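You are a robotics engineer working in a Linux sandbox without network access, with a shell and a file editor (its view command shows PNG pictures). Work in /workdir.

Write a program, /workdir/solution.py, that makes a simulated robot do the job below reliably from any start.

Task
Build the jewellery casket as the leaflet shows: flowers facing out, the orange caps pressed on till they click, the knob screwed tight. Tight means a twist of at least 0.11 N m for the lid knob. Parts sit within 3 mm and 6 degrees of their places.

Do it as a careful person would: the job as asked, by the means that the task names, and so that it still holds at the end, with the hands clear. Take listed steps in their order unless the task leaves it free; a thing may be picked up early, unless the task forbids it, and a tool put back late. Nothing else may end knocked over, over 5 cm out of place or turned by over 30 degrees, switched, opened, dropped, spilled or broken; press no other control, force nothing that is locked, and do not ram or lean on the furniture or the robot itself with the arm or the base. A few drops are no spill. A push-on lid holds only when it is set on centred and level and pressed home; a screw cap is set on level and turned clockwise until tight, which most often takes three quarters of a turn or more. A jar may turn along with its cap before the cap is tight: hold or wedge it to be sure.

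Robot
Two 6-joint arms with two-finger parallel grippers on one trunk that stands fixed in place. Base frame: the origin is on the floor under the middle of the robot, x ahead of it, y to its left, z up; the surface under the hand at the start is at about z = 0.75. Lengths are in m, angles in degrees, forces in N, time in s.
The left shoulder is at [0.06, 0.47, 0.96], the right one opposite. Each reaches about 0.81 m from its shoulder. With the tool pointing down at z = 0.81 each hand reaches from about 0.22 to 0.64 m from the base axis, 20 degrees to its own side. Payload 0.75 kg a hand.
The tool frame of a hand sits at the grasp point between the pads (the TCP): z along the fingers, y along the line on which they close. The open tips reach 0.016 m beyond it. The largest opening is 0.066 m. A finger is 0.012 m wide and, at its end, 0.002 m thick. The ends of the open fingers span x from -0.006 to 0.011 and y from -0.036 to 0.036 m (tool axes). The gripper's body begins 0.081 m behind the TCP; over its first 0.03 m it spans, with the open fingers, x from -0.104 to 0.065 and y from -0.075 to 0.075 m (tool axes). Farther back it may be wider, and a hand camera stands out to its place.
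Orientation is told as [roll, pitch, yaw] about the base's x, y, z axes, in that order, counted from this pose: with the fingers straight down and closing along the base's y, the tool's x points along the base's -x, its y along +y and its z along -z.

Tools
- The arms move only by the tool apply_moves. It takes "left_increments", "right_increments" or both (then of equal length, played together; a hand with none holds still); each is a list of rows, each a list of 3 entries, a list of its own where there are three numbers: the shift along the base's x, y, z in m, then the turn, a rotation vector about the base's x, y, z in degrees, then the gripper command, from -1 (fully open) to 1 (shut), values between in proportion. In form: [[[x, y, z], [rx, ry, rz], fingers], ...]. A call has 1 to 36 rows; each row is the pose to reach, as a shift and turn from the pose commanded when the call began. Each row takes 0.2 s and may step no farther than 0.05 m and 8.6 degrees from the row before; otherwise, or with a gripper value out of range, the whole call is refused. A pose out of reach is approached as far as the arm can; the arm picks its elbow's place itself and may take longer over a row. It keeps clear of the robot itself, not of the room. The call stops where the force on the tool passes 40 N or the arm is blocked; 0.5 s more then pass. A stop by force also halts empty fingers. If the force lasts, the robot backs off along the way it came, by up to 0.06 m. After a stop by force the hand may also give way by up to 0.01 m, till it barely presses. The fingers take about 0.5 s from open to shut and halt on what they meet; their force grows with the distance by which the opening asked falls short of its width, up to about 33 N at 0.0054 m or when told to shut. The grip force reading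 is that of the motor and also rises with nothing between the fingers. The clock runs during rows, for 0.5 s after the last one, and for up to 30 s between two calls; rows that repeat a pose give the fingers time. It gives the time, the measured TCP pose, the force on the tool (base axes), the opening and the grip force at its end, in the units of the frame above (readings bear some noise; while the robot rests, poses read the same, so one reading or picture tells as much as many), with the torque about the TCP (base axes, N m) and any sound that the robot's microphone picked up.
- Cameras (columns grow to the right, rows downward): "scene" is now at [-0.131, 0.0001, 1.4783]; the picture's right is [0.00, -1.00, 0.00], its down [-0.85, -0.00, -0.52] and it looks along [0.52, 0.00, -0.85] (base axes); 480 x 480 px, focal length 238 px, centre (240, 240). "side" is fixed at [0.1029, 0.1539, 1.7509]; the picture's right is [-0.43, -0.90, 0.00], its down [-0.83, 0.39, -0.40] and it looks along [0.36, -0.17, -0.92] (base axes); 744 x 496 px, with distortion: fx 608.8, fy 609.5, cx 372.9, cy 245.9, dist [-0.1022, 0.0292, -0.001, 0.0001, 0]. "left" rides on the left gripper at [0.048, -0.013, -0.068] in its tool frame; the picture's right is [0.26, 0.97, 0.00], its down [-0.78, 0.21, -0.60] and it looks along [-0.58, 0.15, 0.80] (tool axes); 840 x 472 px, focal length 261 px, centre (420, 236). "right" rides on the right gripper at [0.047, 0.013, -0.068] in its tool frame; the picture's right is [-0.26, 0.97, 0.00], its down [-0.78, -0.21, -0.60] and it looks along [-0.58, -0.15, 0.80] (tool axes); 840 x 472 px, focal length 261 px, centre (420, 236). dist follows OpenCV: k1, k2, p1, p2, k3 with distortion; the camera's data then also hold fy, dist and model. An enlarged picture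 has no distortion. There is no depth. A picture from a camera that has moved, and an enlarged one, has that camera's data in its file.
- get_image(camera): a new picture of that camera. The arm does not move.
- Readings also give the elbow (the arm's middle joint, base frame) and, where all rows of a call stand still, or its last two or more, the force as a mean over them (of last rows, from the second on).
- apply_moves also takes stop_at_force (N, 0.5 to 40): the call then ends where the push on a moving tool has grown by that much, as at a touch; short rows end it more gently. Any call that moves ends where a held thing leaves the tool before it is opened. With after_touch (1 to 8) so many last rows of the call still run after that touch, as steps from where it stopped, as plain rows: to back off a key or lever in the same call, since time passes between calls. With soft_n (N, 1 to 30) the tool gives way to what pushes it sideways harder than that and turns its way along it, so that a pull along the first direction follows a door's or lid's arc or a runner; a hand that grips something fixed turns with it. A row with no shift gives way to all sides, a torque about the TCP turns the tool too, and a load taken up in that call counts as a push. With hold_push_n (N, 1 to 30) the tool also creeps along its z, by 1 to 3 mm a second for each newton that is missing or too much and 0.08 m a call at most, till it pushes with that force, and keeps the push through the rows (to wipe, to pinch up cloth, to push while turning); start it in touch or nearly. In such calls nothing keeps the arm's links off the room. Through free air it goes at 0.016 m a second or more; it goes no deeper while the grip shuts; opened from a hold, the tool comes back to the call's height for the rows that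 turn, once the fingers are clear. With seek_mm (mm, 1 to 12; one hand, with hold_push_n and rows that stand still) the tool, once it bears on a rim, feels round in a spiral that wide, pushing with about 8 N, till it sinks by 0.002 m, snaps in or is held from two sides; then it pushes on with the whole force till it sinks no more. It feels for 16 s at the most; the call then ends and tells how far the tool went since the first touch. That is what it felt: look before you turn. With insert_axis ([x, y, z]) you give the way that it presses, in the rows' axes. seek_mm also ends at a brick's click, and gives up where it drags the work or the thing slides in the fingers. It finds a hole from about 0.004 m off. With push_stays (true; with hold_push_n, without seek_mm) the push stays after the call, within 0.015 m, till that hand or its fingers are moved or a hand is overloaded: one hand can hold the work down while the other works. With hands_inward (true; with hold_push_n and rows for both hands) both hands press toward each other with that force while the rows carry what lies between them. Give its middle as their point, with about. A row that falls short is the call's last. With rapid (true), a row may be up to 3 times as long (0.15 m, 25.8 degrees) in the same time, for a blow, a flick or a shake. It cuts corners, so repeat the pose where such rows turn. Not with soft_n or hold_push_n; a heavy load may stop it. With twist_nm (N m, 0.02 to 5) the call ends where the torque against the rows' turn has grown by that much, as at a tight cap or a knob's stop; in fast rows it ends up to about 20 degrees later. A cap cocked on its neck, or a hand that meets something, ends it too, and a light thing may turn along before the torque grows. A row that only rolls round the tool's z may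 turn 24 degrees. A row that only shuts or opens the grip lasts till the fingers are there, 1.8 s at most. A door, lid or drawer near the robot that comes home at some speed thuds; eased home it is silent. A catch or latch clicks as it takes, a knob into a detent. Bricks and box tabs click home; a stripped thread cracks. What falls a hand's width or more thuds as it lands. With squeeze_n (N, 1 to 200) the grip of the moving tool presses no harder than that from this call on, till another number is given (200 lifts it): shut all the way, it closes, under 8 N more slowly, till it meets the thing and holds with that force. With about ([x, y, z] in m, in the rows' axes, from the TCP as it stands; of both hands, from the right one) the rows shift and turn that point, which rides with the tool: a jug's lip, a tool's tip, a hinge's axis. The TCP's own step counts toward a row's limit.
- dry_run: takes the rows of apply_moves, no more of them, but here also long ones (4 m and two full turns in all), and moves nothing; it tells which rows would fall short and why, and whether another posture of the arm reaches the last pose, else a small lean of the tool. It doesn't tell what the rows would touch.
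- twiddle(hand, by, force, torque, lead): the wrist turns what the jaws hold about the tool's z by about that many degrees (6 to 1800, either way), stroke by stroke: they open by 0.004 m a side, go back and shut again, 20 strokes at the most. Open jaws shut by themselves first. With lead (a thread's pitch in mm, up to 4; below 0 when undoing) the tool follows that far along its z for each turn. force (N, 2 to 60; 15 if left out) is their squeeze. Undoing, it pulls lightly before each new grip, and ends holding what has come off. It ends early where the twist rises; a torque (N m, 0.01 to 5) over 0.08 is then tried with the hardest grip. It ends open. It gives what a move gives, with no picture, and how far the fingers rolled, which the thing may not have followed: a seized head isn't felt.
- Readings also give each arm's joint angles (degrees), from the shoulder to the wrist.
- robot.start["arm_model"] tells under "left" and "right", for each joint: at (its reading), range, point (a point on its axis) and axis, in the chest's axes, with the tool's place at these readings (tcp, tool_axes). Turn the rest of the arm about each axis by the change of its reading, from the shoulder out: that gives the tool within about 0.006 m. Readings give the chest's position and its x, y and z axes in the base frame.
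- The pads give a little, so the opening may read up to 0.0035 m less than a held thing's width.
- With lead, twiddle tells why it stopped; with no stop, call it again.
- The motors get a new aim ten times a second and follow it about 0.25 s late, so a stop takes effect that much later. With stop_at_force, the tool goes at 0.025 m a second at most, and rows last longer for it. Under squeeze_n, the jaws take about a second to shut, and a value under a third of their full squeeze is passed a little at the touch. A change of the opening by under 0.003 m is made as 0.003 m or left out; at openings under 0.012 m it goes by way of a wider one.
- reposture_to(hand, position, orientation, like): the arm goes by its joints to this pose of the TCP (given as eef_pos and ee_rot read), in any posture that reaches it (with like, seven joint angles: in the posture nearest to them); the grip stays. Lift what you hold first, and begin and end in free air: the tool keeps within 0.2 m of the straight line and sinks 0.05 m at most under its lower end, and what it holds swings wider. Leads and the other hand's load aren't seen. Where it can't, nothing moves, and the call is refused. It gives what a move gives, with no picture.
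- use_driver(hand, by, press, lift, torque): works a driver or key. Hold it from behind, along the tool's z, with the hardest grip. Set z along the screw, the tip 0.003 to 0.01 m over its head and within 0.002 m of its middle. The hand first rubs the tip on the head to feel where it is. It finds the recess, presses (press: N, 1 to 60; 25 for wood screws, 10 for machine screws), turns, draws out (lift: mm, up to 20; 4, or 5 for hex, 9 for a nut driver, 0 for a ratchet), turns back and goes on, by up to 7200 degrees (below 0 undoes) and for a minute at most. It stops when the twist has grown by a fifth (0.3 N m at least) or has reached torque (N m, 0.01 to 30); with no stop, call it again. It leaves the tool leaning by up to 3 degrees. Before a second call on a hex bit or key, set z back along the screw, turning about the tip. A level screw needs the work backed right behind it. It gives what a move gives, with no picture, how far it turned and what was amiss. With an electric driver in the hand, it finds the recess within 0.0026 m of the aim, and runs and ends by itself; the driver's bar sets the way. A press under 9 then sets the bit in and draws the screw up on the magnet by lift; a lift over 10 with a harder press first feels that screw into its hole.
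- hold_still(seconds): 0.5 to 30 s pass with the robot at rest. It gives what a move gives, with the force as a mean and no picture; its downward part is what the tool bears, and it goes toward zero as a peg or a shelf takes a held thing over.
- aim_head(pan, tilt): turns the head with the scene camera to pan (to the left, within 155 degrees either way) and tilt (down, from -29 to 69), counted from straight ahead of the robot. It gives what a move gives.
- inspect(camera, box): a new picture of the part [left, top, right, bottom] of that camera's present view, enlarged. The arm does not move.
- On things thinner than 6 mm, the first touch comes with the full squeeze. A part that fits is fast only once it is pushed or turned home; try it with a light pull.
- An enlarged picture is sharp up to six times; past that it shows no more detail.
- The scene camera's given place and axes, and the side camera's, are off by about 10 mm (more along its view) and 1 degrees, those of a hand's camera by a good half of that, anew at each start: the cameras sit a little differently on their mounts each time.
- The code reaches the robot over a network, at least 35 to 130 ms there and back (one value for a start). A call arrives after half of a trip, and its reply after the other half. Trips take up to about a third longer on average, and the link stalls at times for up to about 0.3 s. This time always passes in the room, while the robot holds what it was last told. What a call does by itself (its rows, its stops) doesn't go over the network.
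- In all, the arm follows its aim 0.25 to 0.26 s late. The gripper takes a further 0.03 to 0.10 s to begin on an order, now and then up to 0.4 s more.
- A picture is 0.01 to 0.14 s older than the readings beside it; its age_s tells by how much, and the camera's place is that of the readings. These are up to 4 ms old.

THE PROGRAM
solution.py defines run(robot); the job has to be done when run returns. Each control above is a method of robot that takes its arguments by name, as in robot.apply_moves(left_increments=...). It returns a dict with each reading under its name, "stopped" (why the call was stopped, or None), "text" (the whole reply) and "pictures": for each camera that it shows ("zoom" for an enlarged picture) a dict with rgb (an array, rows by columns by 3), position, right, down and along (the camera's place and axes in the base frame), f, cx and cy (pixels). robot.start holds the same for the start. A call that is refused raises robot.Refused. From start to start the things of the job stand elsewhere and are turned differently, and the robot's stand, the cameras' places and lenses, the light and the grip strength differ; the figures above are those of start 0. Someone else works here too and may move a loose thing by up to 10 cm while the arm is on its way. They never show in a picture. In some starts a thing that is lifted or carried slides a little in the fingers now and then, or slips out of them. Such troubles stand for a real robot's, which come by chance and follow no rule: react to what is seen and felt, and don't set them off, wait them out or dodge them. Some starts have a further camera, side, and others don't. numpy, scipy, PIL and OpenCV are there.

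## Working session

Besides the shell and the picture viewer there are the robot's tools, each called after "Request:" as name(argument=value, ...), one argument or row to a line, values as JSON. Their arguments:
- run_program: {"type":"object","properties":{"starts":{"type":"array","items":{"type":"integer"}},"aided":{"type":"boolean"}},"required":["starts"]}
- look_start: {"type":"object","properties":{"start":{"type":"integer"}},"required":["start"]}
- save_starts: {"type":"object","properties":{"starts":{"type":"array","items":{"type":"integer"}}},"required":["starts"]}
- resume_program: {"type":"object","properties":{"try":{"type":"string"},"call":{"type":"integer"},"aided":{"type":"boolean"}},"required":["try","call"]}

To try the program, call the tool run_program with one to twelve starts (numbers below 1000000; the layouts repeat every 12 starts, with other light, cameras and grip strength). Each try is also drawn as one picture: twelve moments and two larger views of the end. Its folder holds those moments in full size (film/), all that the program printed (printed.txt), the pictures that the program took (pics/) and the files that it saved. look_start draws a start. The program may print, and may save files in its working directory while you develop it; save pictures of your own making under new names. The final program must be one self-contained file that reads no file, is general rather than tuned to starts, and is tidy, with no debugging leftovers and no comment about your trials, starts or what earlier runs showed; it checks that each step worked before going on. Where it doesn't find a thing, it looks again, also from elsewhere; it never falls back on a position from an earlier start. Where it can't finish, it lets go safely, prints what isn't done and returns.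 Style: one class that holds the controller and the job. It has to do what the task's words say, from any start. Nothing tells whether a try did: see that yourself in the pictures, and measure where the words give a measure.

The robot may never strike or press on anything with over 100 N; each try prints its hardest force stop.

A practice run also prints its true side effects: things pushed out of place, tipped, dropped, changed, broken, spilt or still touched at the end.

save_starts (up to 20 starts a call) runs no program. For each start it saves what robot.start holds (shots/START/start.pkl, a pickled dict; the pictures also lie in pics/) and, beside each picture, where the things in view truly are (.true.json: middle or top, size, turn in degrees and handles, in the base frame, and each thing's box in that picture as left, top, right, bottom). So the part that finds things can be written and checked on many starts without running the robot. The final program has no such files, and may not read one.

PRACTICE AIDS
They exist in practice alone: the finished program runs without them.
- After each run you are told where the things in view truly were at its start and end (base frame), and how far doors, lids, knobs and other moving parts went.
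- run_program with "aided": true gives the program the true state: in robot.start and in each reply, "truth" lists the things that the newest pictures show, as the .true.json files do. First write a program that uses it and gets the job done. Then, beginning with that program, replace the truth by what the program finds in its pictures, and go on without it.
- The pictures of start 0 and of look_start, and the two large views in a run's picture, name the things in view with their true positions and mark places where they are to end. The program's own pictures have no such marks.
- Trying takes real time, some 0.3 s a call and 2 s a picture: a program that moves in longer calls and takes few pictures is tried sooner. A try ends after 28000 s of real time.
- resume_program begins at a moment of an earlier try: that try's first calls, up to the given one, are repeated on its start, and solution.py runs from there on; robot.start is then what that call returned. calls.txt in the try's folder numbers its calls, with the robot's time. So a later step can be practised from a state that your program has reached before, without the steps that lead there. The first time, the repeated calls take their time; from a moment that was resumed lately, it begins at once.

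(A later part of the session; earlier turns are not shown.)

```bash
cd /workdir/dev; cat src/a_shapes.py src/b_parts.py
```

```text
"""Builds the jewellery casket with two soft arms, guided by models of the parts that are fitted to the pictures.

Lengths are in mm and angles in degrees. Poses are 4 x 4 matrices; unless said otherwise they are in the board's axes,
whose origin lies on the board under the middle of the jig, with y along the board and z up.
"""
from itertools import product
from types import SimpleNamespace as Bag

import cv2
import numpy as np
from scipy.spatial.transform import Rotation

GREY, WALNUT, WOOD, BLUE, GREEN = (140, 142, 140), (102, 76, 60), (180, 155, 116), (70, 62, 140), (75, 150, 90)
RED, ORANGE, YELLOW, BRASS, BLACK = (195, 35, 50), (225, 80, 45), (215, 200, 55), (130, 105, 40), (42, 42, 42)
OPPONENT = np.array([[0.15, 0.15, 0.15], [1, -1, 0], [0, 0.8, -0.8]], np.float32)
X, Y, Z = np.eye(3)
DOWN = np.diag([-1.0, 1, -1, 1])


# Poses

def pose(place=(0, 0, 0), turn=(0, 0, 0)):
    T = np.eye(4)
    T[:3, :3], T[:3, 3] = cv2.Rodrigues(np.radians(np.array(turn, float)))[0], place
    return T


def axes(place, x, z):
    return np.vstack([np.column_stack([x, np.cross(z, x), z, place]), [0, 0, 0, 1]])


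def inv(T):
    return np.linalg.inv(T)


def twist(T):
    return np.r_[T[:3, 3], Rotation.from_matrix(T[:3, :3]).as_rotvec(degrees=True)]


def untwist(t):
    return pose(t[:3], t[3:])


def carry(T, points):
    return np.asarray(points) @ T[:3, :3].T + T[:3, 3]


def about(point, turn):
    return pose(point) @ pose(turn=turn) @ pose(-np.asarray(point))


def along(place, axis):
    """A pose whose z is the axis and whose y is level."""
    return pose(place, Z * np.degrees(np.arctan2(axis[1], axis[0]))) @ pose(turn=Y * np.degrees(np.arccos(np.clip(axis[2], -1, 1))))


def spread(shift, turn, T=np.eye(4)):
    """The covariance of a body's twist that is unsure by so much along and about the axes of T (a pose in the body)."""
    R, (x, y, z) = T[:3, :3], T[:3, 3]
    lever = np.radians([[0, -z, y], [z, 0, -x], [-y, x, 0]]) @ R
    A = np.block([[R, lever], [np.zeros((3, 3)), R]])
    return A @ np.diag(np.r_[np.ones(3) * shift, np.ones(3) * turn] ** 2) @ A.T


def unit(v):
    return v / np.maximum(np.linalg.norm(v, axis=-1, keepdims=True), 1e-12)


# Convex solids

def loft(rings, colour, doubt, bevel=0.4, smooth=False, paint=None):
    """A convex solid through rings of corners. Its edges lie within doubt of the real ones."""
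    rings = np.asarray(rings, float)
    m, n = rings.shape[:2]
    corners, ahead = rings.reshape(-1, 3), np.roll(rings, -1, 1)
    normals = np.vstack([np.cross(ahead[1:] - rings[:-1], rings[1:] - ahead[:-1]).reshape(-1, 3), np.cross(rings, ahead).sum(1)[[0, -1]]])
    anchors = np.vstack([corners[:-n], corners[[0, -1]]])
    normals = unit(normals) * np.sign(((anchors - corners.mean(0)) * normals).sum(1))[:, None]
    i = np.arange(m * n)
    j = i - i % n + (i + 1) % n
    sides = (m - 1) * n
    edges = np.vstack([np.c_[i, j, np.where(i < n, sides, i - n), np.where(i < sides, i, sides + 1)], np.c_[j, j + n, i, j][:sides]])
    colours = np.tile(np.array(colour, float), (len(normals), 1))
    for face, tint in (paint or {}).items():
        colours[face] = tint
    return Bag(corners=corners, normals=normals, offsets=(normals * anchors).sum(1), edges=edges, colours=colours,
               doubt=doubt, bevel=0 if smooth else bevel, smooth=smooth)


def box(xs, ys, zs, colour, doubt, **more):
    (x0, x1), (y0, y1) = sorted(xs), sorted(ys)
    return loft([[(x0, y1, z), (x0, y0, z), (x1, y0, z), (x1, y1, z)] for z in zs], colour, doubt, **more)


def lathe(profile, colour, doubt, sides=20, **more):
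    angles = np.arange(sides) * 2 * np.pi / sides
    return loft([[(r * np.cos(a), r * np.sin(a), z) for a in angles] for r, z in profile], colour, doubt, smooth=True, **more)


def moved(solids, T):
    out = []
    for s in solids:
        normals = s.normals @ T[:3, :3].T
        out.append(Bag(**{**vars(s), 'corners': carry(T, s.corners), 'normals': normals, 'offsets': s.offsets + normals @ T[:3, 3]}))
    return out


def clearance(balls, solids):
    """The least distance between balls (x, y, z, radius) and solids, or somewhat less."""
    normals, offsets = np.vstack([s.normals for s in solids]), np.concatenate([s.offsets for s in solids])
    firsts = np.cumsum([0] + [len(s.offsets) for s in solids[:-1]])
    return (np.maximum.reduceat(balls[:, :3] @ normals.T - offsets, firsts, 1).min(1) - balls[:, 3]).min()


# The kit. A plate's axes start at the middle of its lower edge, with y along it and its flowers toward -x.

FLOOR, RAIL, CROSS, SHELF, RIM, PEG, TABLE = 10, 15, 31, 52, 61, 69, -8
CORNERS = [(50, -75), (50, 75), (-50, 75), (-50, -75)]


def frame_solids():
    solids = [box((-62, 62), (-87, 87), (0, FLOOR), WALNUT, 0.1, bevel=1.6)]
    for corner in CORNERS:
        sx, sy = np.sign(corner)
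        for xs, ys in (((46, 58), (71, 83)), ((42, 47), (67, 72)), ((53, 58), (67, 71)), ((42, 46), (78, 83))):
            solids.append(box(sx * np.array(xs), sy * np.array(ys), (FLOOR, RIM), WALNUT, 0.1))
        solids += moved([lathe([(2.55, RIM), (2.55, 66.7), (1.5, 68.8)], WOOD, 0.1, 12)], pose((*corner, 0)))
    return solids + [box((3 * s, 7 * s), ys, (FLOOR, RAIL), WALNUT, 0.1) for s in (-1, 1) for ys in ((-62, -34), (-16, 16), (34, 62))]


def board_solids():
    strips = [((63.5 * s, 69.8 * s), (-20, 20), (0, 4.5)) for s in (-1, 1)] + [((-20, 20), (88.5 * s, 94.8 * s), (0, 4.5)) for s in (-1, 1)]
    strips += [((x + 3 * s, x + 9 * s), (y - 35, y + 35), (0, 9.6)) for _, x, y in RACKS for s in (-1, 1)]
    return [box((-200, 110), (-370, 370), (TABLE, 0), GREY, 1)] + [box(*strip, WOOD, 0.5) for strip in strips]


def pinch(point, bite, yaw, lean):
    """The tool's pose that has the point between its pads, bite from their tips; it leans so that its camera is on top."""
    return pose(point, Z * yaw) @ pose(turn=Y * lean) @ DOWN @ pose((-3.2, 0, bite - 16.5))


def make_kind(name, style, solids, balls, width, grips, seats, tint, spins=(0,), tilts=(), host=None, **more):
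    """grips: tool poses with their costs; spins: turns about z that leave the part the same; tilts: how else it may be put down."""
    corners = np.vstack([s.corners for s in solids])
    return Bag(name=name, style=style, solids=solids, balls=np.array(balls), width=width, seats=seats, tint=tint, tilts=tilts, host=host,
               corners=corners, half=corners[:, 1].max(), height=corners[:, 2].max(), costs=np.tile([cost for _, cost in grips], len(spins)),
               grips=np.array([pose(turn=Z * spin) @ G for spin in spins for G, _ in grips]), classes=np.tile(range(len(grips)), len(spins)), **more)


def plate(name, pieces, holds, seats, face=WOOD, tint=(38, 12, 0.2), host=None):
    solids = [box((-2.5, 2.5), ys, zs, WOOD, 0.1, paint={0: face}) for ys, zs in pieces]
    half, height = np.max(pieces, (0, 2))
    grips = [(pinch((0, y, height - depth), 0, yaw, lean), (lean / 30) ** 2 + (y / 40) ** 2 + (17 - depth) / 6)
             for yaw, lean, y, depth in product((-90, 90), range(-55, 56, 5), holds, (17, 11))]
    balls = [(0, y, z, 2.5) for y in np.linspace(2.5 - half, half - 2.5, 15) for z in (2.5, height / 2)]
    return make_kind(name, 'plate', solids, balls, 5, grips, seats, tint, host=host, painted=face != WOOD)


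def barrel(name, profile, colour, tint, bore, bite, seats, host=None):
    radius, middle = max(profile)
    grips = [(pinch((0, 0, middle), bite, 0, lean), ((lean - 5) / 35) ** 2) for lean in range(-150, 151, 10)]
    return make_kind(name, 'barrel', [lathe(profile, colour, 0.12, 24)], [(0, 0, middle, radius + 1)], 2 * radius, grips, seats, tint,
                     range(0, 360, 15), (10, 90, 100), host, bore=bore, rim=profile[0][0])


def lid():
    ring = [(46.5, 59.5), (34.5, 71.5), (-34.5, 71.5), (-46.5, 59.5), (-46.5, -59.5), (-34.5, -71.5), (34.5, -71.5), (46.5, -59.5)]
    solids = [loft([[(x, y, z) for x, y in ring] for z in (0, 5)], RED, 0.1), lathe([(7.5, 5), (7.5, 17)], RED, 0.2, paint={-1: BRASS}),
              lathe([(3, 17), (3, 25)], BRASS, 0.3, 10)]
    grips = [(pinch((0, 0, 10), 0, yaw, lean), ((lean - 10) / 30) ** 2) for yaw in range(0, 360, 10) for lean in range(-40, 46, 5)]
    balls = [(x, y, 4, 4) for x in np.linspace(-42, 42, 7) for y in np.linspace(-67, 67, 11)]
    return make_kind('lid', 'lid', solids, balls, 15, grips, [pose((0, 0, SHELF))], (-5, 9, 0.45))


RACKS = [('long panel', 15, 225), ('long panel', 70, 225), ('short panel', 10, -175), ('short panel', 70, -175),
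         ('long divider', -40, 225), ('short divider', 10, -300), ('short divider', 70, -300)]
KINDS = {kind.name: kind for kind in (
    plate('long panel', [((-70.4, 70.4), (0, 50.8))], range(-48, 49, 12),
          [pose((50, 0, FLOOR), 180 * Z), pose((-50, 0, FLOOR))], BLUE, (242, 22, 0.25)),
    plate('short panel', [((-45.4, 45.4), (0, 50.8))], range(-27, 28, 9),
          [pose((0, 75, FLOOR), -90 * Z), pose((0, -75, FLOOR), 90 * Z)], GREEN, (128, 28, 0.25)),
    plate('long divider', [((-71.5, 71.5), (0, 21))] + [(ys, (21, 41.8)) for ys in ((-71.5, -28), (-22, 22), (28, 71.5))],
          (-45, -8, 0, 8, 45), [pose((0, 0, FLOOR))]),
    plate('short divider', [((-46.4, 46.4), (21, 41.8)), ((-46.4, -3), (0, 21)), ((3, 46.4), (0, 21))],
          (-30, -25, -20, -15, 15, 20, 25, 30), [pose((0, 25, FLOOR), 90 * Z), pose((0, -25, FLOOR), 90 * Z)], host='long divider'),
    barrel('cap', [(6.1, 0), (7.1, 2.2), (7.8, 5.4), (8, 9), (7.7, 12.6), (6.85, 15.8), (5.85, 18)], ORANGE, (11, 9, 0.5), 2.6, 3.5,
           [pose((x, y, RIM)) for x, y in CORNERS]),
    lid(),
    barrel('knob', [(8.8, 0), (11, 2.6), (12.6, 6.6), (13, 11), (12.7, 15.4), (11.3, 19.4), (9.7, 22)], YELLOW, (57, 13, 0.45), 3.1, 5,
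           [pose((0, 0, SHELF + 17))], host='lid'))}
FRAME, BOARD = frame_solids(), board_solids()
SURROUNDINGS = [box((-260, 600), (-900, 900), (-100, TABLE), GREY, 9),
                loft([[(105, y, TABLE), (400, y, TABLE), (400, y, 260), (300, y, 260)] for y in (-165, 225)], GREY, 9),
                box((180, 600), (-900, 900), (TABLE, 70), GREY, 9)]


# The robot. Joint angles run from the waist to the wrist's roll, each counted about +z or +y of the upright arm.

JOINTS = [(Z, (0, 0, 0)), (Y, (59.55, 0, 300)), (Y, (0, 0, 300)), (Z, (0, 0, 0)), (Y, (0, 0, 0)), (Z, (0, 0, 199.8))]
STIFFNESS = np.radians([43, 265, 227, 10.4, 37, 10.4]) * 1000
FRICTION = np.array([0.18, 0.9, 0.3, 0.13, 0.22, 0.25])
OPEN, SHUT = 66, 0


def chain(q):
    """The poses of the six joints and of the tool, from the shoulder."""
    T, poses = np.eye(4), []
    for angle, (axis, link) in zip(q, JOINTS):
        poses.append(T @ pose(turn=axis * angle))
        T = poses[-1].copy()
        T[:3, 3] += T[:3, :3] @ link
    return poses + [T]


def solve(T):
    """The joint angles for tool poses from the shoulder, and how far the wrist has to reach."""
    x, y, z = np.moveaxis(T[..., :3, 3] - 199.8 * T[..., :3, 2], -1, 0)
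    upper, kink = np.hypot(59.55, 300), np.arctan2(59.55, 300)
    waist, reach = np.arctan2(y, x), np.sqrt(x * x + y * y + z * z)
    bend = np.arccos(np.clip((reach ** 2 - upper ** 2 - 300 ** 2) / (600 * upper), -1, 1))
    shoulder = np.arctan2(np.hypot(x, y), z) - np.arctan2(300 * np.sin(bend), upper + 300 * np.cos(bend)) - kink
    c, s, cw, sw = (f(a)[..., None] for a in (shoulder + bend + kink, waist) for f in (np.cos, np.sin))
    out, across, up = cw * T[..., 0, :] + sw * T[..., 1, :], cw * T[..., 1, :] - sw * T[..., 0, :], T[..., 2, :]
    under, ahead = c * out - s * up, s * out + c * up
    wrist = np.arctan2(across[..., 2], under[..., 2]), np.arccos(np.clip(ahead[..., 2], -1, 1)), np.arctan2(ahead[..., 1], -ahead[..., 0])
    return np.degrees(np.stack([waist, shoulder, bend + kink, *wrist], -1)), reach


def strain(T, offsets):
    """How ill tool poses from the shoulder suit an arm whose joints are off by so much; infinite where it cannot work in them."""
    q, reach = solve(T)
    q = q - offsets
    cost = (np.maximum(reach - 540, 0) / 30) ** 2 + (np.maximum(40 - q[..., 4], 0) / 15) ** 2 + (q[..., 3] / 120) ** 2
    able = (reach < 599) & (reach > 200) & (np.abs(q - [0, -5, 90, 0, 68, 0]) < [120, 73.5, 90, 130, 53, 167]).all(-1)
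    return np.where(able, cost + (q[..., 5] / 250) ** 2, np.inf)


def levers(poses, point):
    """The torque on each joint for each newton at the point."""
    joints = np.array(poses[:6])
    return np.cross([T[:3, :3] @ axis for T, (axis, _) in zip(poses, JOINTS)], point - joints[:, :3, 3])


def sag(q):
    """How far the joints give under the arm's own weight."""
    poses, torque = chain(q), np.zeros(6)
    for joint, point, weight in ((1, (30, 0, 150), 8), (2, (0, 0, 150), 2.5), (5, (-8, 0, 85), 6.5)):
        torque[:joint + 1] -= levers(poses, carry(poses[joint], point))[:joint + 1, 2] * weight
    return torque / STIFFNESS


def finger_solids(gap):
    """The fingers' wedges and rounded knuckles, then their carriages, in the tool's axes."""
    wedge = [(8.1, 16.5), (21.1, -48), (-25.1, -48), (-1.7, 16.5)]
    knuckle = [(16.75 + 10.3 * np.cos(a), -48.75 + 10.3 * np.sin(a)) for a in np.arange(16) * np.pi / 8]
    shapes = [(wedge, ((0, 0.101), (1.9, 0.439)), 0.2), (knuckle, ((7.5, 0), (26.85, 0)), 0.4),
              ([(19, -48), (19, -81), (-22, -81), (-26, -48)], ((7, 0), (27, 0)), 1)]
    return [loft([[(x, side * (gap / 2 + y + slope * (16.5 - z)), z) for x, z in shape] for y, slope in faces], BLACK, doubt, bevel=0)
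            for shape, faces, doubt in shapes for side in (-1, 1)]


def hand_balls(gap, lens):
    """Balls that fill the hand, in the tool's axes."""
    balls = [(*(lens + [5, 0, -7]), 17), (-12, 0, -112, 34), (0, 0, -160, 38), (0, 0, -200, 48)]
    balls += [(x, y, -90, 15) for x in (-8, 16) for y in range(-65, 66, 26)] + [(x, y, z, 19) for x, z in ((-97, -108), (-75, -117)) for y in (-9, 9)]
    for side in (-1, 1):
        balls.append((0, side * (gap / 2 + 17), -66, 25))
        for back in (1, 5, 10, 16, 24, 33, 43, 54, 65):
            r = 0.95 + 0.17 * back
            balls += [(x, side * (gap / 2 + 0.1 * back + r), 16.5 - back, r) for x in np.linspace(r - 1.7 - 0.37 * back, 8.1 + 0.28 * back - r, 3)]
    return np.array(balls)


def carry_balls(T, balls):
    return np.c_[carry(T, balls[:, :3]), balls[:, 3]]


def ease(t):
    t = np.clip(t, 0, 1)
    return t * t * (3 - 2 * t)


def lifted(T, height):
    return pose(height * Z) @ T


def grounded(kind, T):
    """The pose raised or lowered until the part touches the board."""
    return lifted(T, -carry(T, kind.corners)[:, 2].min())


def least(groups, values, count):
    out = np.full(count, np.inf)
    np.minimum.at(out, groups, values)
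    return out


def stage(T, point=(0, 0, 0), ways=(X,), pivot=None):
    """A step of an insertion: the part's pose, the point on it that is watched, and how that is worked to and fro if it sticks."""
    return Bag(T=T, point=np.array(point, float), ways=ways, pivot=pivot)
```

```bash
cd /workdir/dev; cat src/c_vision.py
```

```text
# Fitting solids to a picture. Here poses and solids are in the camera's axes.

def project(view, points):
    return points[..., :2] / np.maximum(points[..., 2:], 1) * view.f + view.c


def rays(view, pixels):
    return np.c_[(pixels - view.c) / view.f, np.ones(len(pixels))]


def lattice(view, step):
    return np.stack(np.meshgrid(*(np.arange(step // 2, n, step) for n in view.size)), -1).reshape(-1, 2)


def cast(view, solids, pixels):
    """Depth, solid, face and expected colour of what lies at each pixel."""
    ray = rays(view, pixels)
    depth, which, face = np.full(len(ray), np.inf), np.full(len(ray), -1), np.zeros(len(ray), int)
    colour = np.tile(np.array(GREY, float), (len(ray), 1))
    for k, s in enumerate(solids):
        near = np.arange(len(ray))
        if s.corners[:, 2].min() > 1:
            uv = project(view, s.corners)
            near = np.flatnonzero(((pixels >= uv.min(0)) & (pixels <= uv.max(0))).all(1))
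        if not len(near):
            continue
        slope = ray[near] @ s.normals.T + 1e-12
        t = s.offsets / slope
        entries = np.where(slope < 0, t, -np.inf)
        entry = entries.max(1)
        hit = (entry < np.where(slope > 0, t, np.inf).min(1)) & (entry > 0) & (entry < depth[near])
        at, f = near[hit], entries[hit].argmax(1)
        depth[at], which[at], face[at] = entry[hit], k, f
        colour[at] = s.colours[f] * (0.65 + 0.35 * (s.normals[f] @ view.up)[:, None])
    return depth, which, face, colour


def subset(marks, keep):
    return Bag(**{name: values[keep] for name, values in vars(marks).items()})


def outline(view, solids, others, spacing):
    """Marks on the edges that the solids should show, with the step in colour expected across each."""
    def joined(value):
        return np.concatenate([value(k, s) for k, s in enumerate(solids)])

    e = Bag(ends=joined(lambda k, s: s.corners[s.edges[:, :2]]), front=joined(lambda k, s: s.offsets[s.edges[:, 2:]] < 0),
            faces=joined(lambda k, s: s.edges[:, 2:]), outward=joined(lambda k, s: s.normals[s.edges[:, 2:]].sum(1)),
            traits=joined(lambda k, s: np.tile([k, s.doubt, s.bevel, s.smooth], (len(s.edges), 1))),
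            soft=joined(lambda k, s: s.smooth & (s.edges[:, 2:].max(1) < len(s.offsets) - 2)))
    e.edge = np.arange(len(e.ends))
    e = subset(e, e.front.any(1) & ~(e.front.all(1) & e.soft) & (e.ends[:, :, 2].max(1) > 13))
    for i in (0, 1):
        a, b = e.ends[:, i], e.ends[:, 1 - i]
        a += (b - a) * (np.maximum(12 - a[:, 2], 0) / np.maximum(b[:, 2] - a[:, 2], 1))[:, None]
    uv = project(view, e.ends)
    e.length = np.linalg.norm(uv[:, 1] - uv[:, 0], axis=1)
    e.normals = unit((uv[:, 1] - uv[:, 0])[:, ::-1] * [-1, 1])
    e = subset(e, (e.length > np.where(e.traits[:, 3], 0.5, 4)) & (uv.max(1) > 0).all(1) & (uv.min(1) < view.size).all(1))
    counts = np.clip(e.length / spacing, 1, 400).astype(int)
    m = subset(e, np.repeat(np.arange(len(counts)), counts))
    share = (np.arange(counts.sum()) - np.repeat(counts.cumsum() - counts, counts) + 0.5) / np.repeat(counts, counts)
    a, b = m.ends[:, 0], m.ends[:, 1]
    m.points = a + (b - a) * (share * a[:, 2] / (share * a[:, 2] + (1 - share) * b[:, 2]))[:, None]
    m = subset(m, ((project(view, m.points) > 3) & (project(view, m.points) < view.size - 4)).all(1))
    uv, depth = project(view, m.points), m.points[:, 2]
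    solid, m.doubt, bevel, m.smooth = m.traits.T
    found = cast(view, solids + others, np.vstack([uv - 1.2 * m.normals, uv + 1.2 * m.normals]))
    depths, which, face, colour = (np.array(np.split(values, 2)) for values in found)
    own = (which == solid) & ((face == m.faces[:, 0]) | (face == m.faces[:, 1]) | (m.smooth > 0))
    step = (colour[1] - colour[0]) @ OPPONENT.T
    m.strength, m.step = np.linalg.norm(step, axis=1), unit(step)
    m.run = np.where(m.smooth, -20 * solid - 10 + np.arctan2(*m.normals.T) // 0.5, m.edge)
    m.sides = which[0] + 199 * which[1] + 0.5 * m.soft
    grazing = np.cross(m.ends[:, 0], m.ends[:, 1])
    out = np.where(m.front.all(1)[:, None], m.outward, grazing * np.sign((grazing * m.outward).sum(1))[:, None])
    m.points = m.points + (unit(out) - 2 * m.outward / (m.outward ** 2).sum(1)[:, None]) * bevel[:, None]
    return subset(m, own.any(0) & (own | (depths > depth - 2 - 6 * depth / view.f)).all(0) & (m.strength > 5))


def balance(view, solids):
    """Sets the picture's colours so that the board looks as grey as it is."""
    pixels = lattice(view, 16)
    _, which, _, colour = cast(view, solids, pixels)
    seen = view.image[tuple(pixels[(which >= 0) & (np.abs(colour - GREY).max(1) < 1)].T[::-1])]
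    seen = seen[(seen.min(1) > 0.6 * seen.max(1)) & (seen.max(1) > 60)]
    view.gain = (GREY / np.median(seen, 0)).astype(np.float32) if len(seen) > 10 else 1
    view.image, view.gradients = view.image * view.gain, {}


def sample(view, points):
    """The picture's colours at the points."""
    return cv2.remap(view.image, project(view, points)[None].astype(np.float32), None, cv2.INTER_LINEAR)[0]


def tinted(colours, tint):
    """Which colours have the tint: a hue, how far from it they may lie, and their least saturation."""
    hue, saturation, value = cv2.split(cv2.cvtColor(np.float32(colours / 255), cv2.COLOR_RGB2HSV))
    return (np.abs((hue - tint[0] + 180) % 360 - 180) < tint[1]) & (saturation > tint[2]) & (value > 0.13)


def cover(view, solids, margin=0):
    """The mask of the pixels that the solids cover."""
    mask = np.zeros(view.size[::-1], np.uint8)
    for s in solids:
        if s.corners[:, 2].max() > 5:
            uv = project(view, np.maximum(s.corners, [-np.inf, -np.inf, 5]))
            cv2.fillConvexPoly(mask, cv2.convexHull(uv.round().astype(np.int32)), 1)
    return cv2.dilate(mask, np.ones((2 * margin + 1,) * 2)) > 0


def patches(mask, bridge):
    """The convex outlines of the mask's patches, with gaps of so many pixels bridged."""
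    closed = cv2.morphologyEx(mask.astype(np.uint8), cv2.MORPH_CLOSE, np.ones((bridge + 1, bridge + 1)))
    contours = cv2.findContours(closed, cv2.RETR_EXTERNAL, cv2.CHAIN_APPROX_NONE)[0]
    return [cv2.convexHull(c)[:, 0].astype(np.float32) for c in contours if cv2.contourArea(c) > 8]


def adapt(view, marks, width):
    """Blends the expected steps with those that the picture shows along each run of marks, as light and shade vary."""
    uv = project(view, marks.points)[:, None] + np.array([[-width], [width]]) * marks.normals[:, None]
    colours = cv2.remap(view.image, uv.astype(np.float32), None, cv2.INTER_LINEAR) @ OPPONENT.T
    _, group = np.unique(np.c_[marks.run, marks.sides], axis=0, return_inverse=True)
    step = marks.step * marks.strength[:, None]
    seen = np.array([np.vstack([(colours[:, 1] - colours[:, 0])[group == g], step[group == g][:1]]).mean(0) for g in range(group.max() + 1)])
    step = 0.35 * step + 0.65 * seen[group]
    marks.strength, marks.step = np.maximum(np.linalg.norm(step, axis=1), 10), unit(step)


def response(view, marks, pixels, blur):
    """How much of the step in colour at each pixel (marks by places by 2) is the expected one, and how much is not."""
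    if blur not in view.gradients:
        soft = cv2.GaussianBlur(view.image @ OPPONENT.T, (0, 0), blur)
        view.gradients[blur] = [cv2.Sobel(soft, cv2.CV_32F, *d, ksize=1) * (1.25 * blur) for d in ((1, 0), (0, 1))]
    gx, gy = (cv2.remap(g, pixels.astype(np.float32), None, cv2.INTER_LINEAR) for g in view.gradients[blur])
    wanted = (marks.normals[:, :, None] * marks.step[:, None]).astype(np.float32)
    good = (gx @ wanted[:, 0, :, None] + gy @ wanted[:, 1, :, None])[..., 0]
    return good, np.sqrt(np.maximum(np.einsum('nkc,nkc->nk', gx, gx) + np.einsum('nkc,nkc->nk', gy, gy) - good ** 2, 0))


def flow(view, points, T):
    """The shift in pixels of the points for each twist of the body at T."""
    x, y, z = points.T
    lens = np.zeros((len(z), 2, 3))
    lens[:, 0, 0] = lens[:, 1, 1] = view.f / z
    lens[:, 0, 2], lens[:, 1, 2] = -view.f * x / z ** 2, -view.f * y / z ** 2
    shift = lens @ T[:3, :3]
    return np.concatenate([shift, np.radians(np.cross(carry(inv(T), points)[:, None], shift))], 2)


def search(view, marks, T, cov, rng):
    """Searches the spread cov about T for the pose whose edges best meet the picture's."""
    marks = subset(marks, rng.permutation(len(marks.points))[:350])
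    uv, J = project(view, marks.points), flow(view, marks.points, T)
    mean, now, weight = np.zeros(6), cov, inv(cov)
    for _ in range(9):
        reach = np.sqrt(np.median(np.einsum('nai,ij,naj->n', J, now, J)) / 2)
        if reach < 2:
            break
        blur = min((1.5, 2.5, 4, 6), key=lambda b: abs(b - reach / 3))
        tries = mean + rng.standard_normal((700, 6)) @ np.linalg.cholesky(now).T * 1.2
        good, wrong = response(view, marks, uv[:, None] + (J @ tries.T).transpose(0, 2, 1), blur)
        score = np.clip((good - 0.5 * wrong) / (0.5 * marks.strength[:, None]), 0, 1).mean(0)
        best = tries[np.argsort(0.001 * ((tries @ weight) * tries).sum(1) - score)[:30]]
        share = np.linspace(1, 0.1, 30) ** 2
        mean = share @ best / share.sum()
        now = np.cov(best.T, aweights=share) + 0.1 * now
    return T @ untwist(mean)


def match(view, marks, reach, blur):
    """The three likeliest offsets across each mark at which the picture shows the expected step, and their merits."""
    steps = np.linspace(-reach, reach, 2 * int(np.ceil(2 * reach / blur)) + 1)
    good, wrong = response(view, marks, project(view, marks.points)[:, None] + steps[:, None] * marks.normals[:, None], blur)
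    a, b, c = good[:, :-2], good[:, 1:-1], good[:, 2:]
    peak = (b > a) & (b >= c) & (b > 0.15 * marks.strength[:, None] + 1) & (b > 0.8 * wrong[:, 1:-1])
    offsets = steps[1:-1] + (steps[1] - steps[0]) * 0.5 * (a - c) / np.minimum(a - 2 * b + c, -1e-6)
    merit = np.where(peak, np.minimum(b / (0.6 * marks.strength[:, None]), 1), 0)
    order = np.argsort(-np.where(peak, b, 0), 1)[:, :3]
    return np.take_along_axis(offsets, order, 1), np.take_along_axis(merit, order, 1)


def fit(view, solids, T0, cov, others, rng, spacing=6):
    """The pose of a body that is expected at T0 with spread cov; share is the part of its edges that was found."""
    weight, T, scale = inv(cov), T0, max(1.0, view.f / 520)
    for stage in (None, (10, 1.5, 4), (5, 1.5, 2), (3.5, 1.0, 1.2)):
        marks = outline(view, moved(solids, T), others, spacing)
        if len(marks.points) < 8:
            return Bag(T=T0, cov=cov, share=0, count=0, marks=marks)
        if stage is None:
            T = search(view, marks, T, cov, rng)
            continue
        reach, blur, width = stage
        if reach < 6:
            adapt(view, marks, 1.5 * blur * scale)
        offsets, merit = match(view, marks, reach * scale, round(blur * scale ** 0.7, 1))
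        J = np.einsum('na,nai->ni', marks.normals, flow(view, marks.points, T))
        doubt = marks.doubt * view.f / marks.points[:, 2]
        _, group, count = np.unique(marks.run, return_inverse=True, return_counts=True)
        variance = 0.5 ** 2 + count[group] * (0.15 ** 2 + doubt ** 2)
        drift, step = twist(inv(T0) @ T), np.zeros(6)
        for slack in (2, 1.5, 1.2, 1, 1, 1):
            miss = offsets - (J @ step)[:, None]
            trust = merit / (1 + miss ** 2 / ((slack * width) ** 2 * scale / 2 + doubt[:, None] ** 2)) ** 2
            best = np.arange(len(J)), trust.argmax(1)
            w = trust[best] / variance
            known = J.T @ (J * w[:, None]) + weight
            step = np.linalg.solve(known, J.T @ (w * offsets[best]) - weight @ drift)
        T = T @ untwist(step)
    marks.trust, marks.offset, marks.shift = trust[best], offsets[best], J @ step
    return Bag(T=T, cov=inv(known), share=(marks.trust > 0.2).mean(), count=(marks.trust > 0.2).sum(), marks=marks)
```

```bash
cd /workdir/dev; sed -n 1,400p src/d_job.py
```

```text
class Unfinished(Exception):
    """The job cannot be carried on."""


class Setback(Exception):
    """A step did not work and has to be tried anew."""


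class CasketBuilder:
    """Holds what is believed about the arms and the parts, moves the arms and does the job.

    The arms' readings are a few degrees off, so a Kalman filter keeps the board's place (x, y, z, yaw), the frame's play
    in its jig (x, y, yaw) and both arms' joint offsets, and corrects them with every picture from a hand.
    """

    def __init__(self, robot):
        self.robot, self.rng = robot, np.random.default_rng(0)
        self.belief = np.r_[480.0, 100, 758, np.zeros(16)]
        self.cov = np.diag(np.r_[12, 12, 3, 1.5, 0.5, 0.5, 0.3, [1.5, 1.5, 1.5, 2.5, 2.5, 3] * 2] ** 2)
        self.arms = [Bag(name=name, side=side, shoulder=pose((60, 470 * side, 960)), slots=np.arange(6) + first, opening=OPEN,
                         trim=np.zeros((3, 6)), aim=None, load=None, seen=np.zeros(6))
                     for name, side, first in (('left', 1, 7), ('right', -1, 13))]
        self.read(robot.start)
        for arm in self.arms:
            arm.mount = inv(arm.shoulder @ chain(arm.q)[6]) @ self.as_view(robot.start['pictures'][arm.name]).T
        self.things = [Bag(kind=KINDS[name], T=pose((x, y, 0)), seat=None, sure=True) for name, x, y in RACKS]
        self.decoys = []

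    # What is believed

    def read(self, reply):
        for arm in self.arms:
            turn = Rotation.from_euler('xyz', reply[arm.name + '_ee_rot'], degrees=True).as_rotvec(degrees=True)
            arm.q = solve(inv(arm.shoulder) @ pose(np.array(reply[arm.name + '_eef_pos']) * 1000, turn) @ DOWN)[0]
            arm.gap = reply[arm.name + '_finger_gap'] * 1000
        return reply

    def base(self, arm):
        return inv(pose(self.belief[:3], self.belief[3] * Z)) @ arm.shoulder

    def joints(self, arm):
        return arm.q + self.belief[arm.slots]

    def tool(self, arm):
        return self.base(arm) @ chain(self.joints(arm))[6]

    def frame(self):
        return pose((*self.belief[4:6], 0), self.belief[6] * Z)

    def place(self, thing):
        """A thing's pose; its T counts from the tool that holds it, from the frame once it is fitted, else from the board."""
        for arm in self.arms:
            if arm.load is thing:
                return self.tool(arm) @ thing.T
        return thing.T if thing.seat is None else self.frame() @ thing.T

    def solids(self, things):
        return [s for thing in things for s in moved(thing.kind.solids, self.place(thing))]

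    def resting(self, but=None):
        return [thing for thing in self.things if thing is not but and all(arm.load is not thing for arm in self.arms)]

    def scenery(self, but=None):
        return BOARD + moved(FRAME, self.frame()) + self.solids(self.resting(but))

    def loose(self, kind):
        return [thing for thing in self.resting() if thing.kind is kind and thing.seat is None]

    def free_seats(self, kind):
        return [S for S in kind.seats if not any(t.kind is kind and t.seat is not None and np.allclose(t.seat[:3, 3], S[:3, 3]) for t in self.things)]

    def host(self, kind):
        return next((thing for thing in self.things if thing.kind.name == kind.host), None)

    def target(self, kind, seat):
        """Where a seat truly is, as the part that it is on has some play."""
        host = self.host(kind)
        if host is None:
            return self.frame() @ seat
        point = np.r_[seat[:2, 3], max(seat[2, 3], CROSS + 10)]
        return self.frame() @ pose((carry(host.T @ inv(host.seat), point) - point) * [1, 1, 0]) @ seat

    # Looking

    @staticmethod
    def as_view(picture):
        image = picture['rgb'].astype(np.float32)
        right, along = unit(np.array([picture['right'], picture['along']], float))
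        T = axes(np.array(picture['position']) * 1000, unit(right - along * (right @ along)), along)
        return Bag(image=image, size=np.array(image.shape[1::-1]), f=picture['f'], c=np.array([picture['cx'], picture['cy']]) - 0.5,
                   T=T, up=T[2, :3], gradients={}, hand=[], fingers=[])

    def picture(self, camera, region=None):
        reply = self.robot.get_image(camera=camera) if region is None else self.robot.inspect(camera=camera, box=region)
        view = self.as_view(reply['pictures'][camera if region is None else 'zoom'])
        view.camera = camera
        return view

    def fit(self, view, solids, T, cov, others, enough=0.5, tries=3, spacing=6):
        """The best of a few fits of a body expected at T (camera's axes), or the first that finds enough of its edges."""
        best = None
        for _ in range(tries):
            found = fit(view, solids, T, cov, others, self.rng, spacing)
            best = found if best is None or found.share > best.share else best
            if best.share >= enough:
                break
        return best

    def overview(self):
        """An enlarged picture of the whole board from the head, with the camera's pose fitted to the board."""
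        self.read(self.robot.aim_head(pan=float(np.degrees(np.arctan2(self.belief[1], self.belief[0] + 90))), tilt=52))
        wide, scenery = self.picture('scene'), self.scenery()
        if self.cov[0, 0] > 100:
            self.belief[:4] = self.find_board(wide, scenery)
        site = pose(self.belief[:3], self.belief[3] * Z)
        uv = project(wide, carry(inv(wide.T) @ site, list(product((-230, 160), (-450, 450), (0,)))))
        size = min(np.ptp(uv, axis=0).max(), wide.size.min() - 1)
        corner = np.clip((uv.min(0) + uv.max(0) - size) / 2, 0, wide.size - size - 1)
        view = self.picture('scene', [int(v) for v in (*corner, *(corner.astype(int) + int(size)))])
        T = inv(view.T) @ site
        balance(view, moved(scenery, T))
        found = self.fit(view, scenery, T, spread(12, 1.5) + spread(5, 0.7, inv(T)), [], spacing=4)
        if found.share < 0.25:
            raise Unfinished('the board was not found')
        view.T = inv(found.T)
        return view

    def find_board(self, view, scenery):
        """The board's x, y, z and yaw at which its colours agree best with the picture's."""
        T = inv(view.T) @ pose(self.belief[:3])
        pixels = lattice(view, 2)
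        depth, which, _, colour = cast(view, moved(scenery, T), pixels)
        keep = (which > 0) | ((which == 0) & (self.rng.random(len(which)) < 0.25))
        points = carry(inv(T), rays(view, pixels[keep]) * depth[keep, None])
        wanted = (colour[keep] - colour[keep].mean(0)) @ OPPONENT.T
        colours = cv2.GaussianBlur(view.image @ OPPONENT.T, (0, 0), 1.2)

        def agreement(site):
            uv = project(view, carry(inv(view.T) @ pose(site[:3], site[3] * Z), points))
            seen = colours[tuple(np.clip(uv.round().astype(int), 0, view.size - 1).T[::-1])]
            return (seen * wanted).sum() / np.linalg.norm(seen - seen.mean(0))

        best = max(product(range(340, 660, 12), range(-200, 340, 12), (758,), range(-20, 21, 10)), key=agreement)
        return max((best + np.array(step) for step in product(range(-12, 13, 4), range(-12, 13, 4), (0,), range(-8, 9, 2))), key=agreement)

    def find_mount(self, arm):
        """Finds where the camera sits on the hand from the outline of the fingers. Tells whether it did."""
        view = self.picture(arm.name)
        view.image, view.up = np.minimum(view.image.max(2, keepdims=True), 140).repeat(3, 2), np.zeros(3)
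        fingers, T = finger_solids(arm.gap), inv(arm.mount)
        cov = spread((4, 4, 8), 0.4, arm.mount)
        for _ in range(4):
            found = self.fit(view, fingers[:4], T, cov, moved(fingers[4:], T), 0.8)
            T, cov = found.T, spread((2, 2, 4), 0.3, arm.mount)
        if found.share > 0.55:
            arm.mount = inv(T)
        return found.share > 0.55

    def register(self, view, arm, solids, others, origin):
        """Fits solids that stand at origin() to a hand's picture and corrects the belief. Tells whether they were found."""
        prior = self.belief.copy()

        def expected(belief):
            self.belief = belief
            T = inv(self.tool(arm) @ arm.mount) @ origin()
            self.belief = prior
            return T

        T = expected(prior)
        H = np.array([twist(inv(T) @ expected(prior + step)) for step in np.eye(len(prior)) * 0.01]).T * 100
        cov = H @ self.cov @ H.T + spread(0.05, 0.02)
        found = self.fit(view, solids, T, cov, moved(others, T @ inv(origin())) + view.hand, 0.45)
        if found.share < 0.3 or found.count < 15:
            return False
        gain, belief = self.cov @ H.T @ inv(cov), prior
        for _ in range(3):
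            belief = prior + gain @ (twist(inv(expected(belief)) @ found.T) + H @ (belief - prior))
        self.belief, self.cov = belief, self.cov - gain @ (cov - found.cov) @ gain.T
        return True

    def look(self, arm, but=None, close=False):
        """A picture from a hand, by which the belief is corrected; close: for work on the frame, which may have shifted."""
        self.read(self.robot.hold_still(seconds=0.5))
        view = self.picture(arm.name)
        travelled = min(np.abs(arm.q - arm.seen).max() / 25, 1)
        self.cov[arm.slots, arm.slots] += np.array([0.08, 0.08, 0.1, 0.22, 0.22, 0.22]) ** 2 * (0.08 + travelled)
        arm.seen = arm.q
        T = inv(self.tool(arm) @ arm.mount)
        view.up, view.fingers = T[:3, 2], moved(finger_solids(arm.gap), inv(arm.mount))
        view.hand = view.fingers + (moved(self.solids([arm.load]), T) if arm.load else [])
        known = [t for t in self.resting(but) if t.kind.style == 'plate' or t.seat is not None]
        fixed, rough = BOARD + moved(FRAME, self.frame()), [Bag(**{**vars(s), 'doubt': 1.0}) for s in self.solids(known)]
        unsure = self.solids([t for t in self.resting() if all(t is not other for other in known)])
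        balance(view, moved(fixed + rough + unsure, T) + view.hand)
        view.located = self.register(view, arm, fixed + rough, unsure, lambda: np.eye(4))
        if close:
            self.cov[4:7, 4:7] += np.diag([0.4, 0.4, 0.2]) ** 2
            view.located = self.register(view, arm, FRAME, BOARD + rough + unsure, self.frame)
        view.T = self.tool(arm) @ arm.mount
        return view

    def enlarge(self, view, point, radius):
        """An enlarged part of a view, taken while its camera has not moved, that shows the ball about the point."""
        point = carry(inv(view.T), point)
        half = view.size / view.size[1] * np.clip(radius * view.f / max(point[2], 1), view.size[1] / 10, view.size[1] / 2 - 1)
        corner = np.clip(project(view, point) - half, 0, view.size - 2 * half - 1)
        zoom = self.picture(view.camera, [int(v) for v in (*corner, *(corner + 2 * half))])
        return Bag(**{**vars(view), 'image': zoom.image * view.gain, 'size': zoom.size, 'f': zoom.f, 'c': zoom.c, 'gradients': {}})

    def measure(self, view, thing, cov, share=0.45):
        """Corrects a thing's pose, which has the spread cov. Tells whether the thing was found."""
        T = inv(view.T) @ self.place(thing)
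        others = moved(self.scenery(thing), inv(view.T)) + (view.fingers if any(arm.load is thing for arm in self.arms) else view.hand)
        found = self.fit(view, thing.kind.solids, T, cov, others, 0.6, spacing=3)
        if found.share < share or found.count < 10:
            return False
        thing.T = thing.T @ inv(T) @ found.T
        return True

    # Finding

    @staticmethod
    def middle(thing):
        return carry(thing.T, Z * thing.kind.height / 2)

    @staticmethod
    def ground(view, pixels, height):
        """Where the pixels' rays are so high over the board or, beside it, over the table."""
        ray = rays(view, pixels) @ view.T[:3, :3].T
        on = [view.T[:3, 3] + ray * ((height + z - view.T[2, 3]) / np.minimum(ray[:, 2:], -1e-3)) for z in (0, TABLE)]
        return on[0] if (np.abs(on[0].mean(0)[:2] - [-45, 0]) < [158, 373]).all() else on[1]

    def sight(self, view, kind, but=None):
        """Rough poses of the loose caps, knobs or lids in a view that are not yet known, the likeliest first."""
        taken = cover(view, moved(self.solids(self.resting(but)) + SURROUNDINGS[1:2], inv(view.T)) + view.hand, 1)
        found = []
        for hull in patches(tinted(view.image, kind.tint) & ~taken, 2):
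            points = self.ground(view, hull, 15 if kind.style == 'lid' else kind.height / 2)
            (x, y), sides, yaw = cv2.minAreaRect(np.float32(points[:, :2]))
            if kind.style == 'lid':
                T, size = pose((x, y, 10), Z * (yaw + 90 * (sides[0] > sides[1]))), np.prod(sides) / (143 * 93)
            else:
                T = pose((x, y, points[0, 2] - kind.height / 2))
                size = cv2.contourArea(hull) / cover(view, moved(kind.solids, inv(view.T) @ T)).sum().clip(1)
            if -228 < x < 200 and abs(y) < 480 and 0.3 < size < 2.4:
                found.append((abs(np.log(size)) + 0.5 * (T[2, 3] < 0), T))
        return [T for _, T in sorted(found, key=lambda pair: pair[0])]

    def survey(self):
        """Finds the loose lid, knob and caps from the head."""
        for arm in self.arms:
            self.park(arm)
        view = self.overview()
        self.things = [thing for thing in self.things if thing.kind.style == 'plate' or thing.seat is not None]
        for kind in (KINDS['lid'], KINDS['knob'], KINDS['cap']):
            fresh = [T for T in self.sight(view, kind) if all(np.linalg.norm(T[:2, 3] - p[:2]) > 12 for p in self.decoys)]
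            self.things += [Bag(kind=kind, T=T, seat=None, sure=False) for T in fresh[:len(self.free_seats(kind))]]
            for thing in self.loose(kind):
                if kind.style == 'lid':
                    self.measure(view, thing, spread((4, 4, 3), (4, 4, 3)), 0.3)
                    self.face_lid(view, thing)

    @staticmethod
    def face_lid(view, thing):
        """Turns the lid's pose by half a turn if the pink petals are on its other side."""
        petals = np.array([(-11 + x, y + side, 5) for x in (-5, 0, 5) for y in (-36, 44) for side in (-2, 2)])
        pink = [(sample(view, carry(inv(view.T) @ thing.T, petals * [s, s, 1])) @ [1, -2, 1]).mean() for s in (1, -1)]
        if pink[1] > pink[0]:
            thing.T = thing.T @ pose(turn=180 * Z)

    def orient(self, view, thing):
        """Finds how a cap or the knob lies from an enlarged view. Tells whether it is there; it is sure if one of its ends was seen."""
        kind, middle, camera = thing.kind, self.middle(thing), inv(view.T)
        others = moved(self.scenery(thing), camera) + view.hand
        toward = unit(view.T[:3, 3] - middle)
        around = [along((0, 0, 0), toward) @ pose(turn=Z * yaw) @ pose(turn=Y * tilt)
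                  for tilt, step in ((0, 360), (25, 60), (50, 36), (75, 30)) for yaw in range(0, 360, step)]
        fits = []
        for axis in [thing.T[:3, 2] * np.sign(thing.T[:3, 2] @ toward)] + [T[:3, 2] for T in around]:
            T = along(middle, axis) @ pose(-Z * kind.height / 2)
            cov = spread((2, 2, 1), (9, 9, 0.1) if fits else (2, 2, 0.1), inv(T) @ pose(middle))
            fits.append(self.fit(view, kind.solids, camera @ T, cov, others, tries=1 if fits else 2, enough=0.75, spacing=4))
            if fits[0].share > 0.75:
                break
        best = max(fits, key=lambda found: found.share)
        if best.share < 0.5:
            return False
        ring = np.array([(np.cos(a), np.sin(a), 0) for a in np.arange(24) * np.pi / 12])
        inner, outer = (np.median(sample(view, carry(best.T, ring * r + Z * kind.height)).max(1)) for r in (0.6 * kind.bore, 0.8 * kind.rim))
        T = view.T @ best.T
        thing.sure = T[:3, 2] @ toward > 0.45
        axis = T[:3, 2] * (-1 if (inner < 0.75 * outer if thing.sure else T[:3, 2] @ thing.T[:3, 2] < 0) else 1)
        thing.T = along(carry(T, Z * kind.height / 2), Z if axis[2] > 0.985 else axis) @ pose(-Z * kind.height / 2)
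        return True

    def locate(self, arm, thing):
        """Looks for a loose thing from the hand, near where it is believed to be."""
        view, kind = self.look(arm, thing), thing.kind
        if kind.style == 'plate':
            found = self.measure(view, thing, spread((2, 3, 0.3), (0.1, 1, 1.5)))
        else:
            near = sorted(self.sight(view, kind, thing), key=lambda T: np.linalg.norm(T[:2, 3] - self.middle(thing)[:2]))
            if kind.style == 'lid':
                found = self.measure(view, thing, spread((4, 4, 3), (4, 4, 2)))
                self.face_lid(view, thing)
            elif near:
                thing.T = pose((near[0][:3, 3] - self.middle(thing)) * [1, 1, 0]) @ thing.T
                found = self.orient(self.enlarge(view, self.middle(thing), 1.3 * kind.width), thing)
            else:
                found = False
        if not found:
            raise Setback(f'the {kind.name} is not where it was')

    # Moving

    def play(self, arm, path, opening=None, push=None, free=True, **options):
        """Leads the joints along a path, allowing for their sag and friction; push adds to the angles asked for."""
        arm.opening = arm.opening if opening is None else opening
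        at, side, run, aims = self.joints(arm), np.zeros(6, int), np.zeros(6), []
        for k, q in enumerate(path):
            way = np.sign(q - at).astype(int)
            goes = (np.abs(q - at) > 0.02 + 0.08 * FRICTION) | ((way == side) & (way != 0))
            run = np.where(goes, np.abs(q - at) + run * (way == side), run)
            at, side = np.where(goes, q, at), np.where(goes, way, side)
            asked = at - self.belief[arm.slots] - sag(at) + FRICTION * side + arm.trim[side, range(6)]
            aims.append(arm.shoulder @ chain(asked + (0 if push is None else push[k]))[6])
        for first in range(0, len(aims), 36):
            rows = [[((T[:3, 3] - arm.aim[:3, 3]) / 1000).tolist(), twist(T @ inv(arm.aim))[3:].tolist(), 1 - 2 * arm.opening / OPEN]
                    for T in aims[first:first + 36]]
            reply = self.read(self.robot.apply_moves(**{arm.name + '_increments': rows}, **options))
            arm.aim = aims[first + len(rows) - 1]
            if reply['stopped']:
                self.restart(arm, chain(arm.q)[6])
                return reply
        if free:
            arm.trim[side, range(6)] += 0.4 * np.clip(at - self.joints(arm), -0.5, 0.5) * (run > 0.1)
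        return reply

    def restart(self, arm, T):
        """Sends the arm to a pose from its shoulder, as it reads, so that it is known what the arm was last asked for."""
        arm.aim = arm.shoulder @ T
        turn = Rotation.from_matrix((arm.aim @ DOWN)[:3, :3]).as_euler('xyz', degrees=True)
        self.read(self.robot.reposture_to(hand=arm.name, position=(arm.aim[:3, 3] / 1000).tolist(), orientation=turn.tolist()))

    def angles(self, arm, T):
        return solve(inv(self.base(arm)) @ T)[0]

    def strain(self, arm, tools):
        return strain(inv(self.base(arm)) @ tools, self.belief[arm.slots])

    def move(self, arm, T, speed=12, hold=1, **more):
        """Moves the tool straight to T, by about speed mm a row."""
        start = self.tool(arm)
        shift, turn = T[:3, 3] - start[:3, 3], twist(inv(start) @ T)[3:]
        count = int(np.ceil(max(np.linalg.norm(shift) / speed, np.linalg.norm(turn) / 3.5, 1)))
        shares = list(ease(np.arange(1, count + 1) / count)) + [1] * hold
        return self.play(arm, [self.angles(arm, pose(shift * s) @ start @ pose(turn=turn * s)) for s in shares], **more)

    def settle(self, arm, T, within=1.0, tries=3, **more):
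        """Moves the tool to T and corrects until the readings put the fingertips within so many mm of it."""
        for _ in range(tries):
            self.move(arm, T, **more)
            tips = [(x, 0, 16) for x in (-40, 40)]
            if np.abs((carry(self.tool(arm), tips) - carry(T, tips)) * [1, 1, 0.6]).max() < within:
                break

    def bulk(self, arm, opening):
        balls = hand_balls(opening, arm.mount[:3, 3])
        return np.vstack([balls, carry_balls(arm.load.T, arm.load.kind.balls)]) if arm.load else balls

    def travel(self, arm, goal, opening=None):
        """Swings the arm to the joint angles goal, raising its shoulder on the way as far as is needed to keep clear."""
        start, base = self.joints(arm), self.base(arm)
        balls, solids = self.bulk(arm, max(arm.gap, opening or 0)), self.scenery() + SURROUNDINGS
        t = np.linspace(0, 1, 41)
        best = None
        for lift in (0, 4, 8, 13, 19, 26):
            path = start + np.outer(ease(t * 1.4 - 0.2) if lift else t, goal - start)
            path[:, 1] -= lift * ease(t * 4) * ease(4 - t * 4)
            poses = [base @ chain(q)[6] for q in path]
            room = np.array([clearance(carry_balls(T, balls), solids) for T in poses])
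            spare = (room - np.minimum(np.minimum(room[0] + 100 * t, room[-1] + 100 * (1 - t)) - 3, 25)).min()
            if best is None or spare > best[0]:
                best = spare, path, poses
            if spare > 0:
                break
        _, path, poses = best
        steps = np.abs([twist(inv(a) @ b) for a, b in zip(poses, poses[1:])]).reshape(-1, 2, 3)
        clock = np.r_[0, np.maximum((np.linalg.norm(steps, axis=2) / [28, 6]).max(1), np.abs(np.diff(path, axis=0)).max(1) / 9).cumsum()]
        count = int(np.ceil(clock[-1])) + 3
        pace = np.minimum(np.minimum(np.arange(1, count + 1) / 2, np.arange(count, 0, -1) / 3.5), 1).cumsum()
        rows = np.array([np.interp(pace / pace[-1] * clock[-1], clock, column) for column in path.T]).T
        self.play(arm, [*rows, goal], opening)

    def park(self, arm):
        rest = np.array([25 * arm.side, -35, 125, 0, 85, 0])
        if arm.aim is None:
            self.restart(arm, chain(rest)[6])
        elif np.abs(self.joints(arm) - rest).max() > 8:
            self.travel(arm, rest)
```

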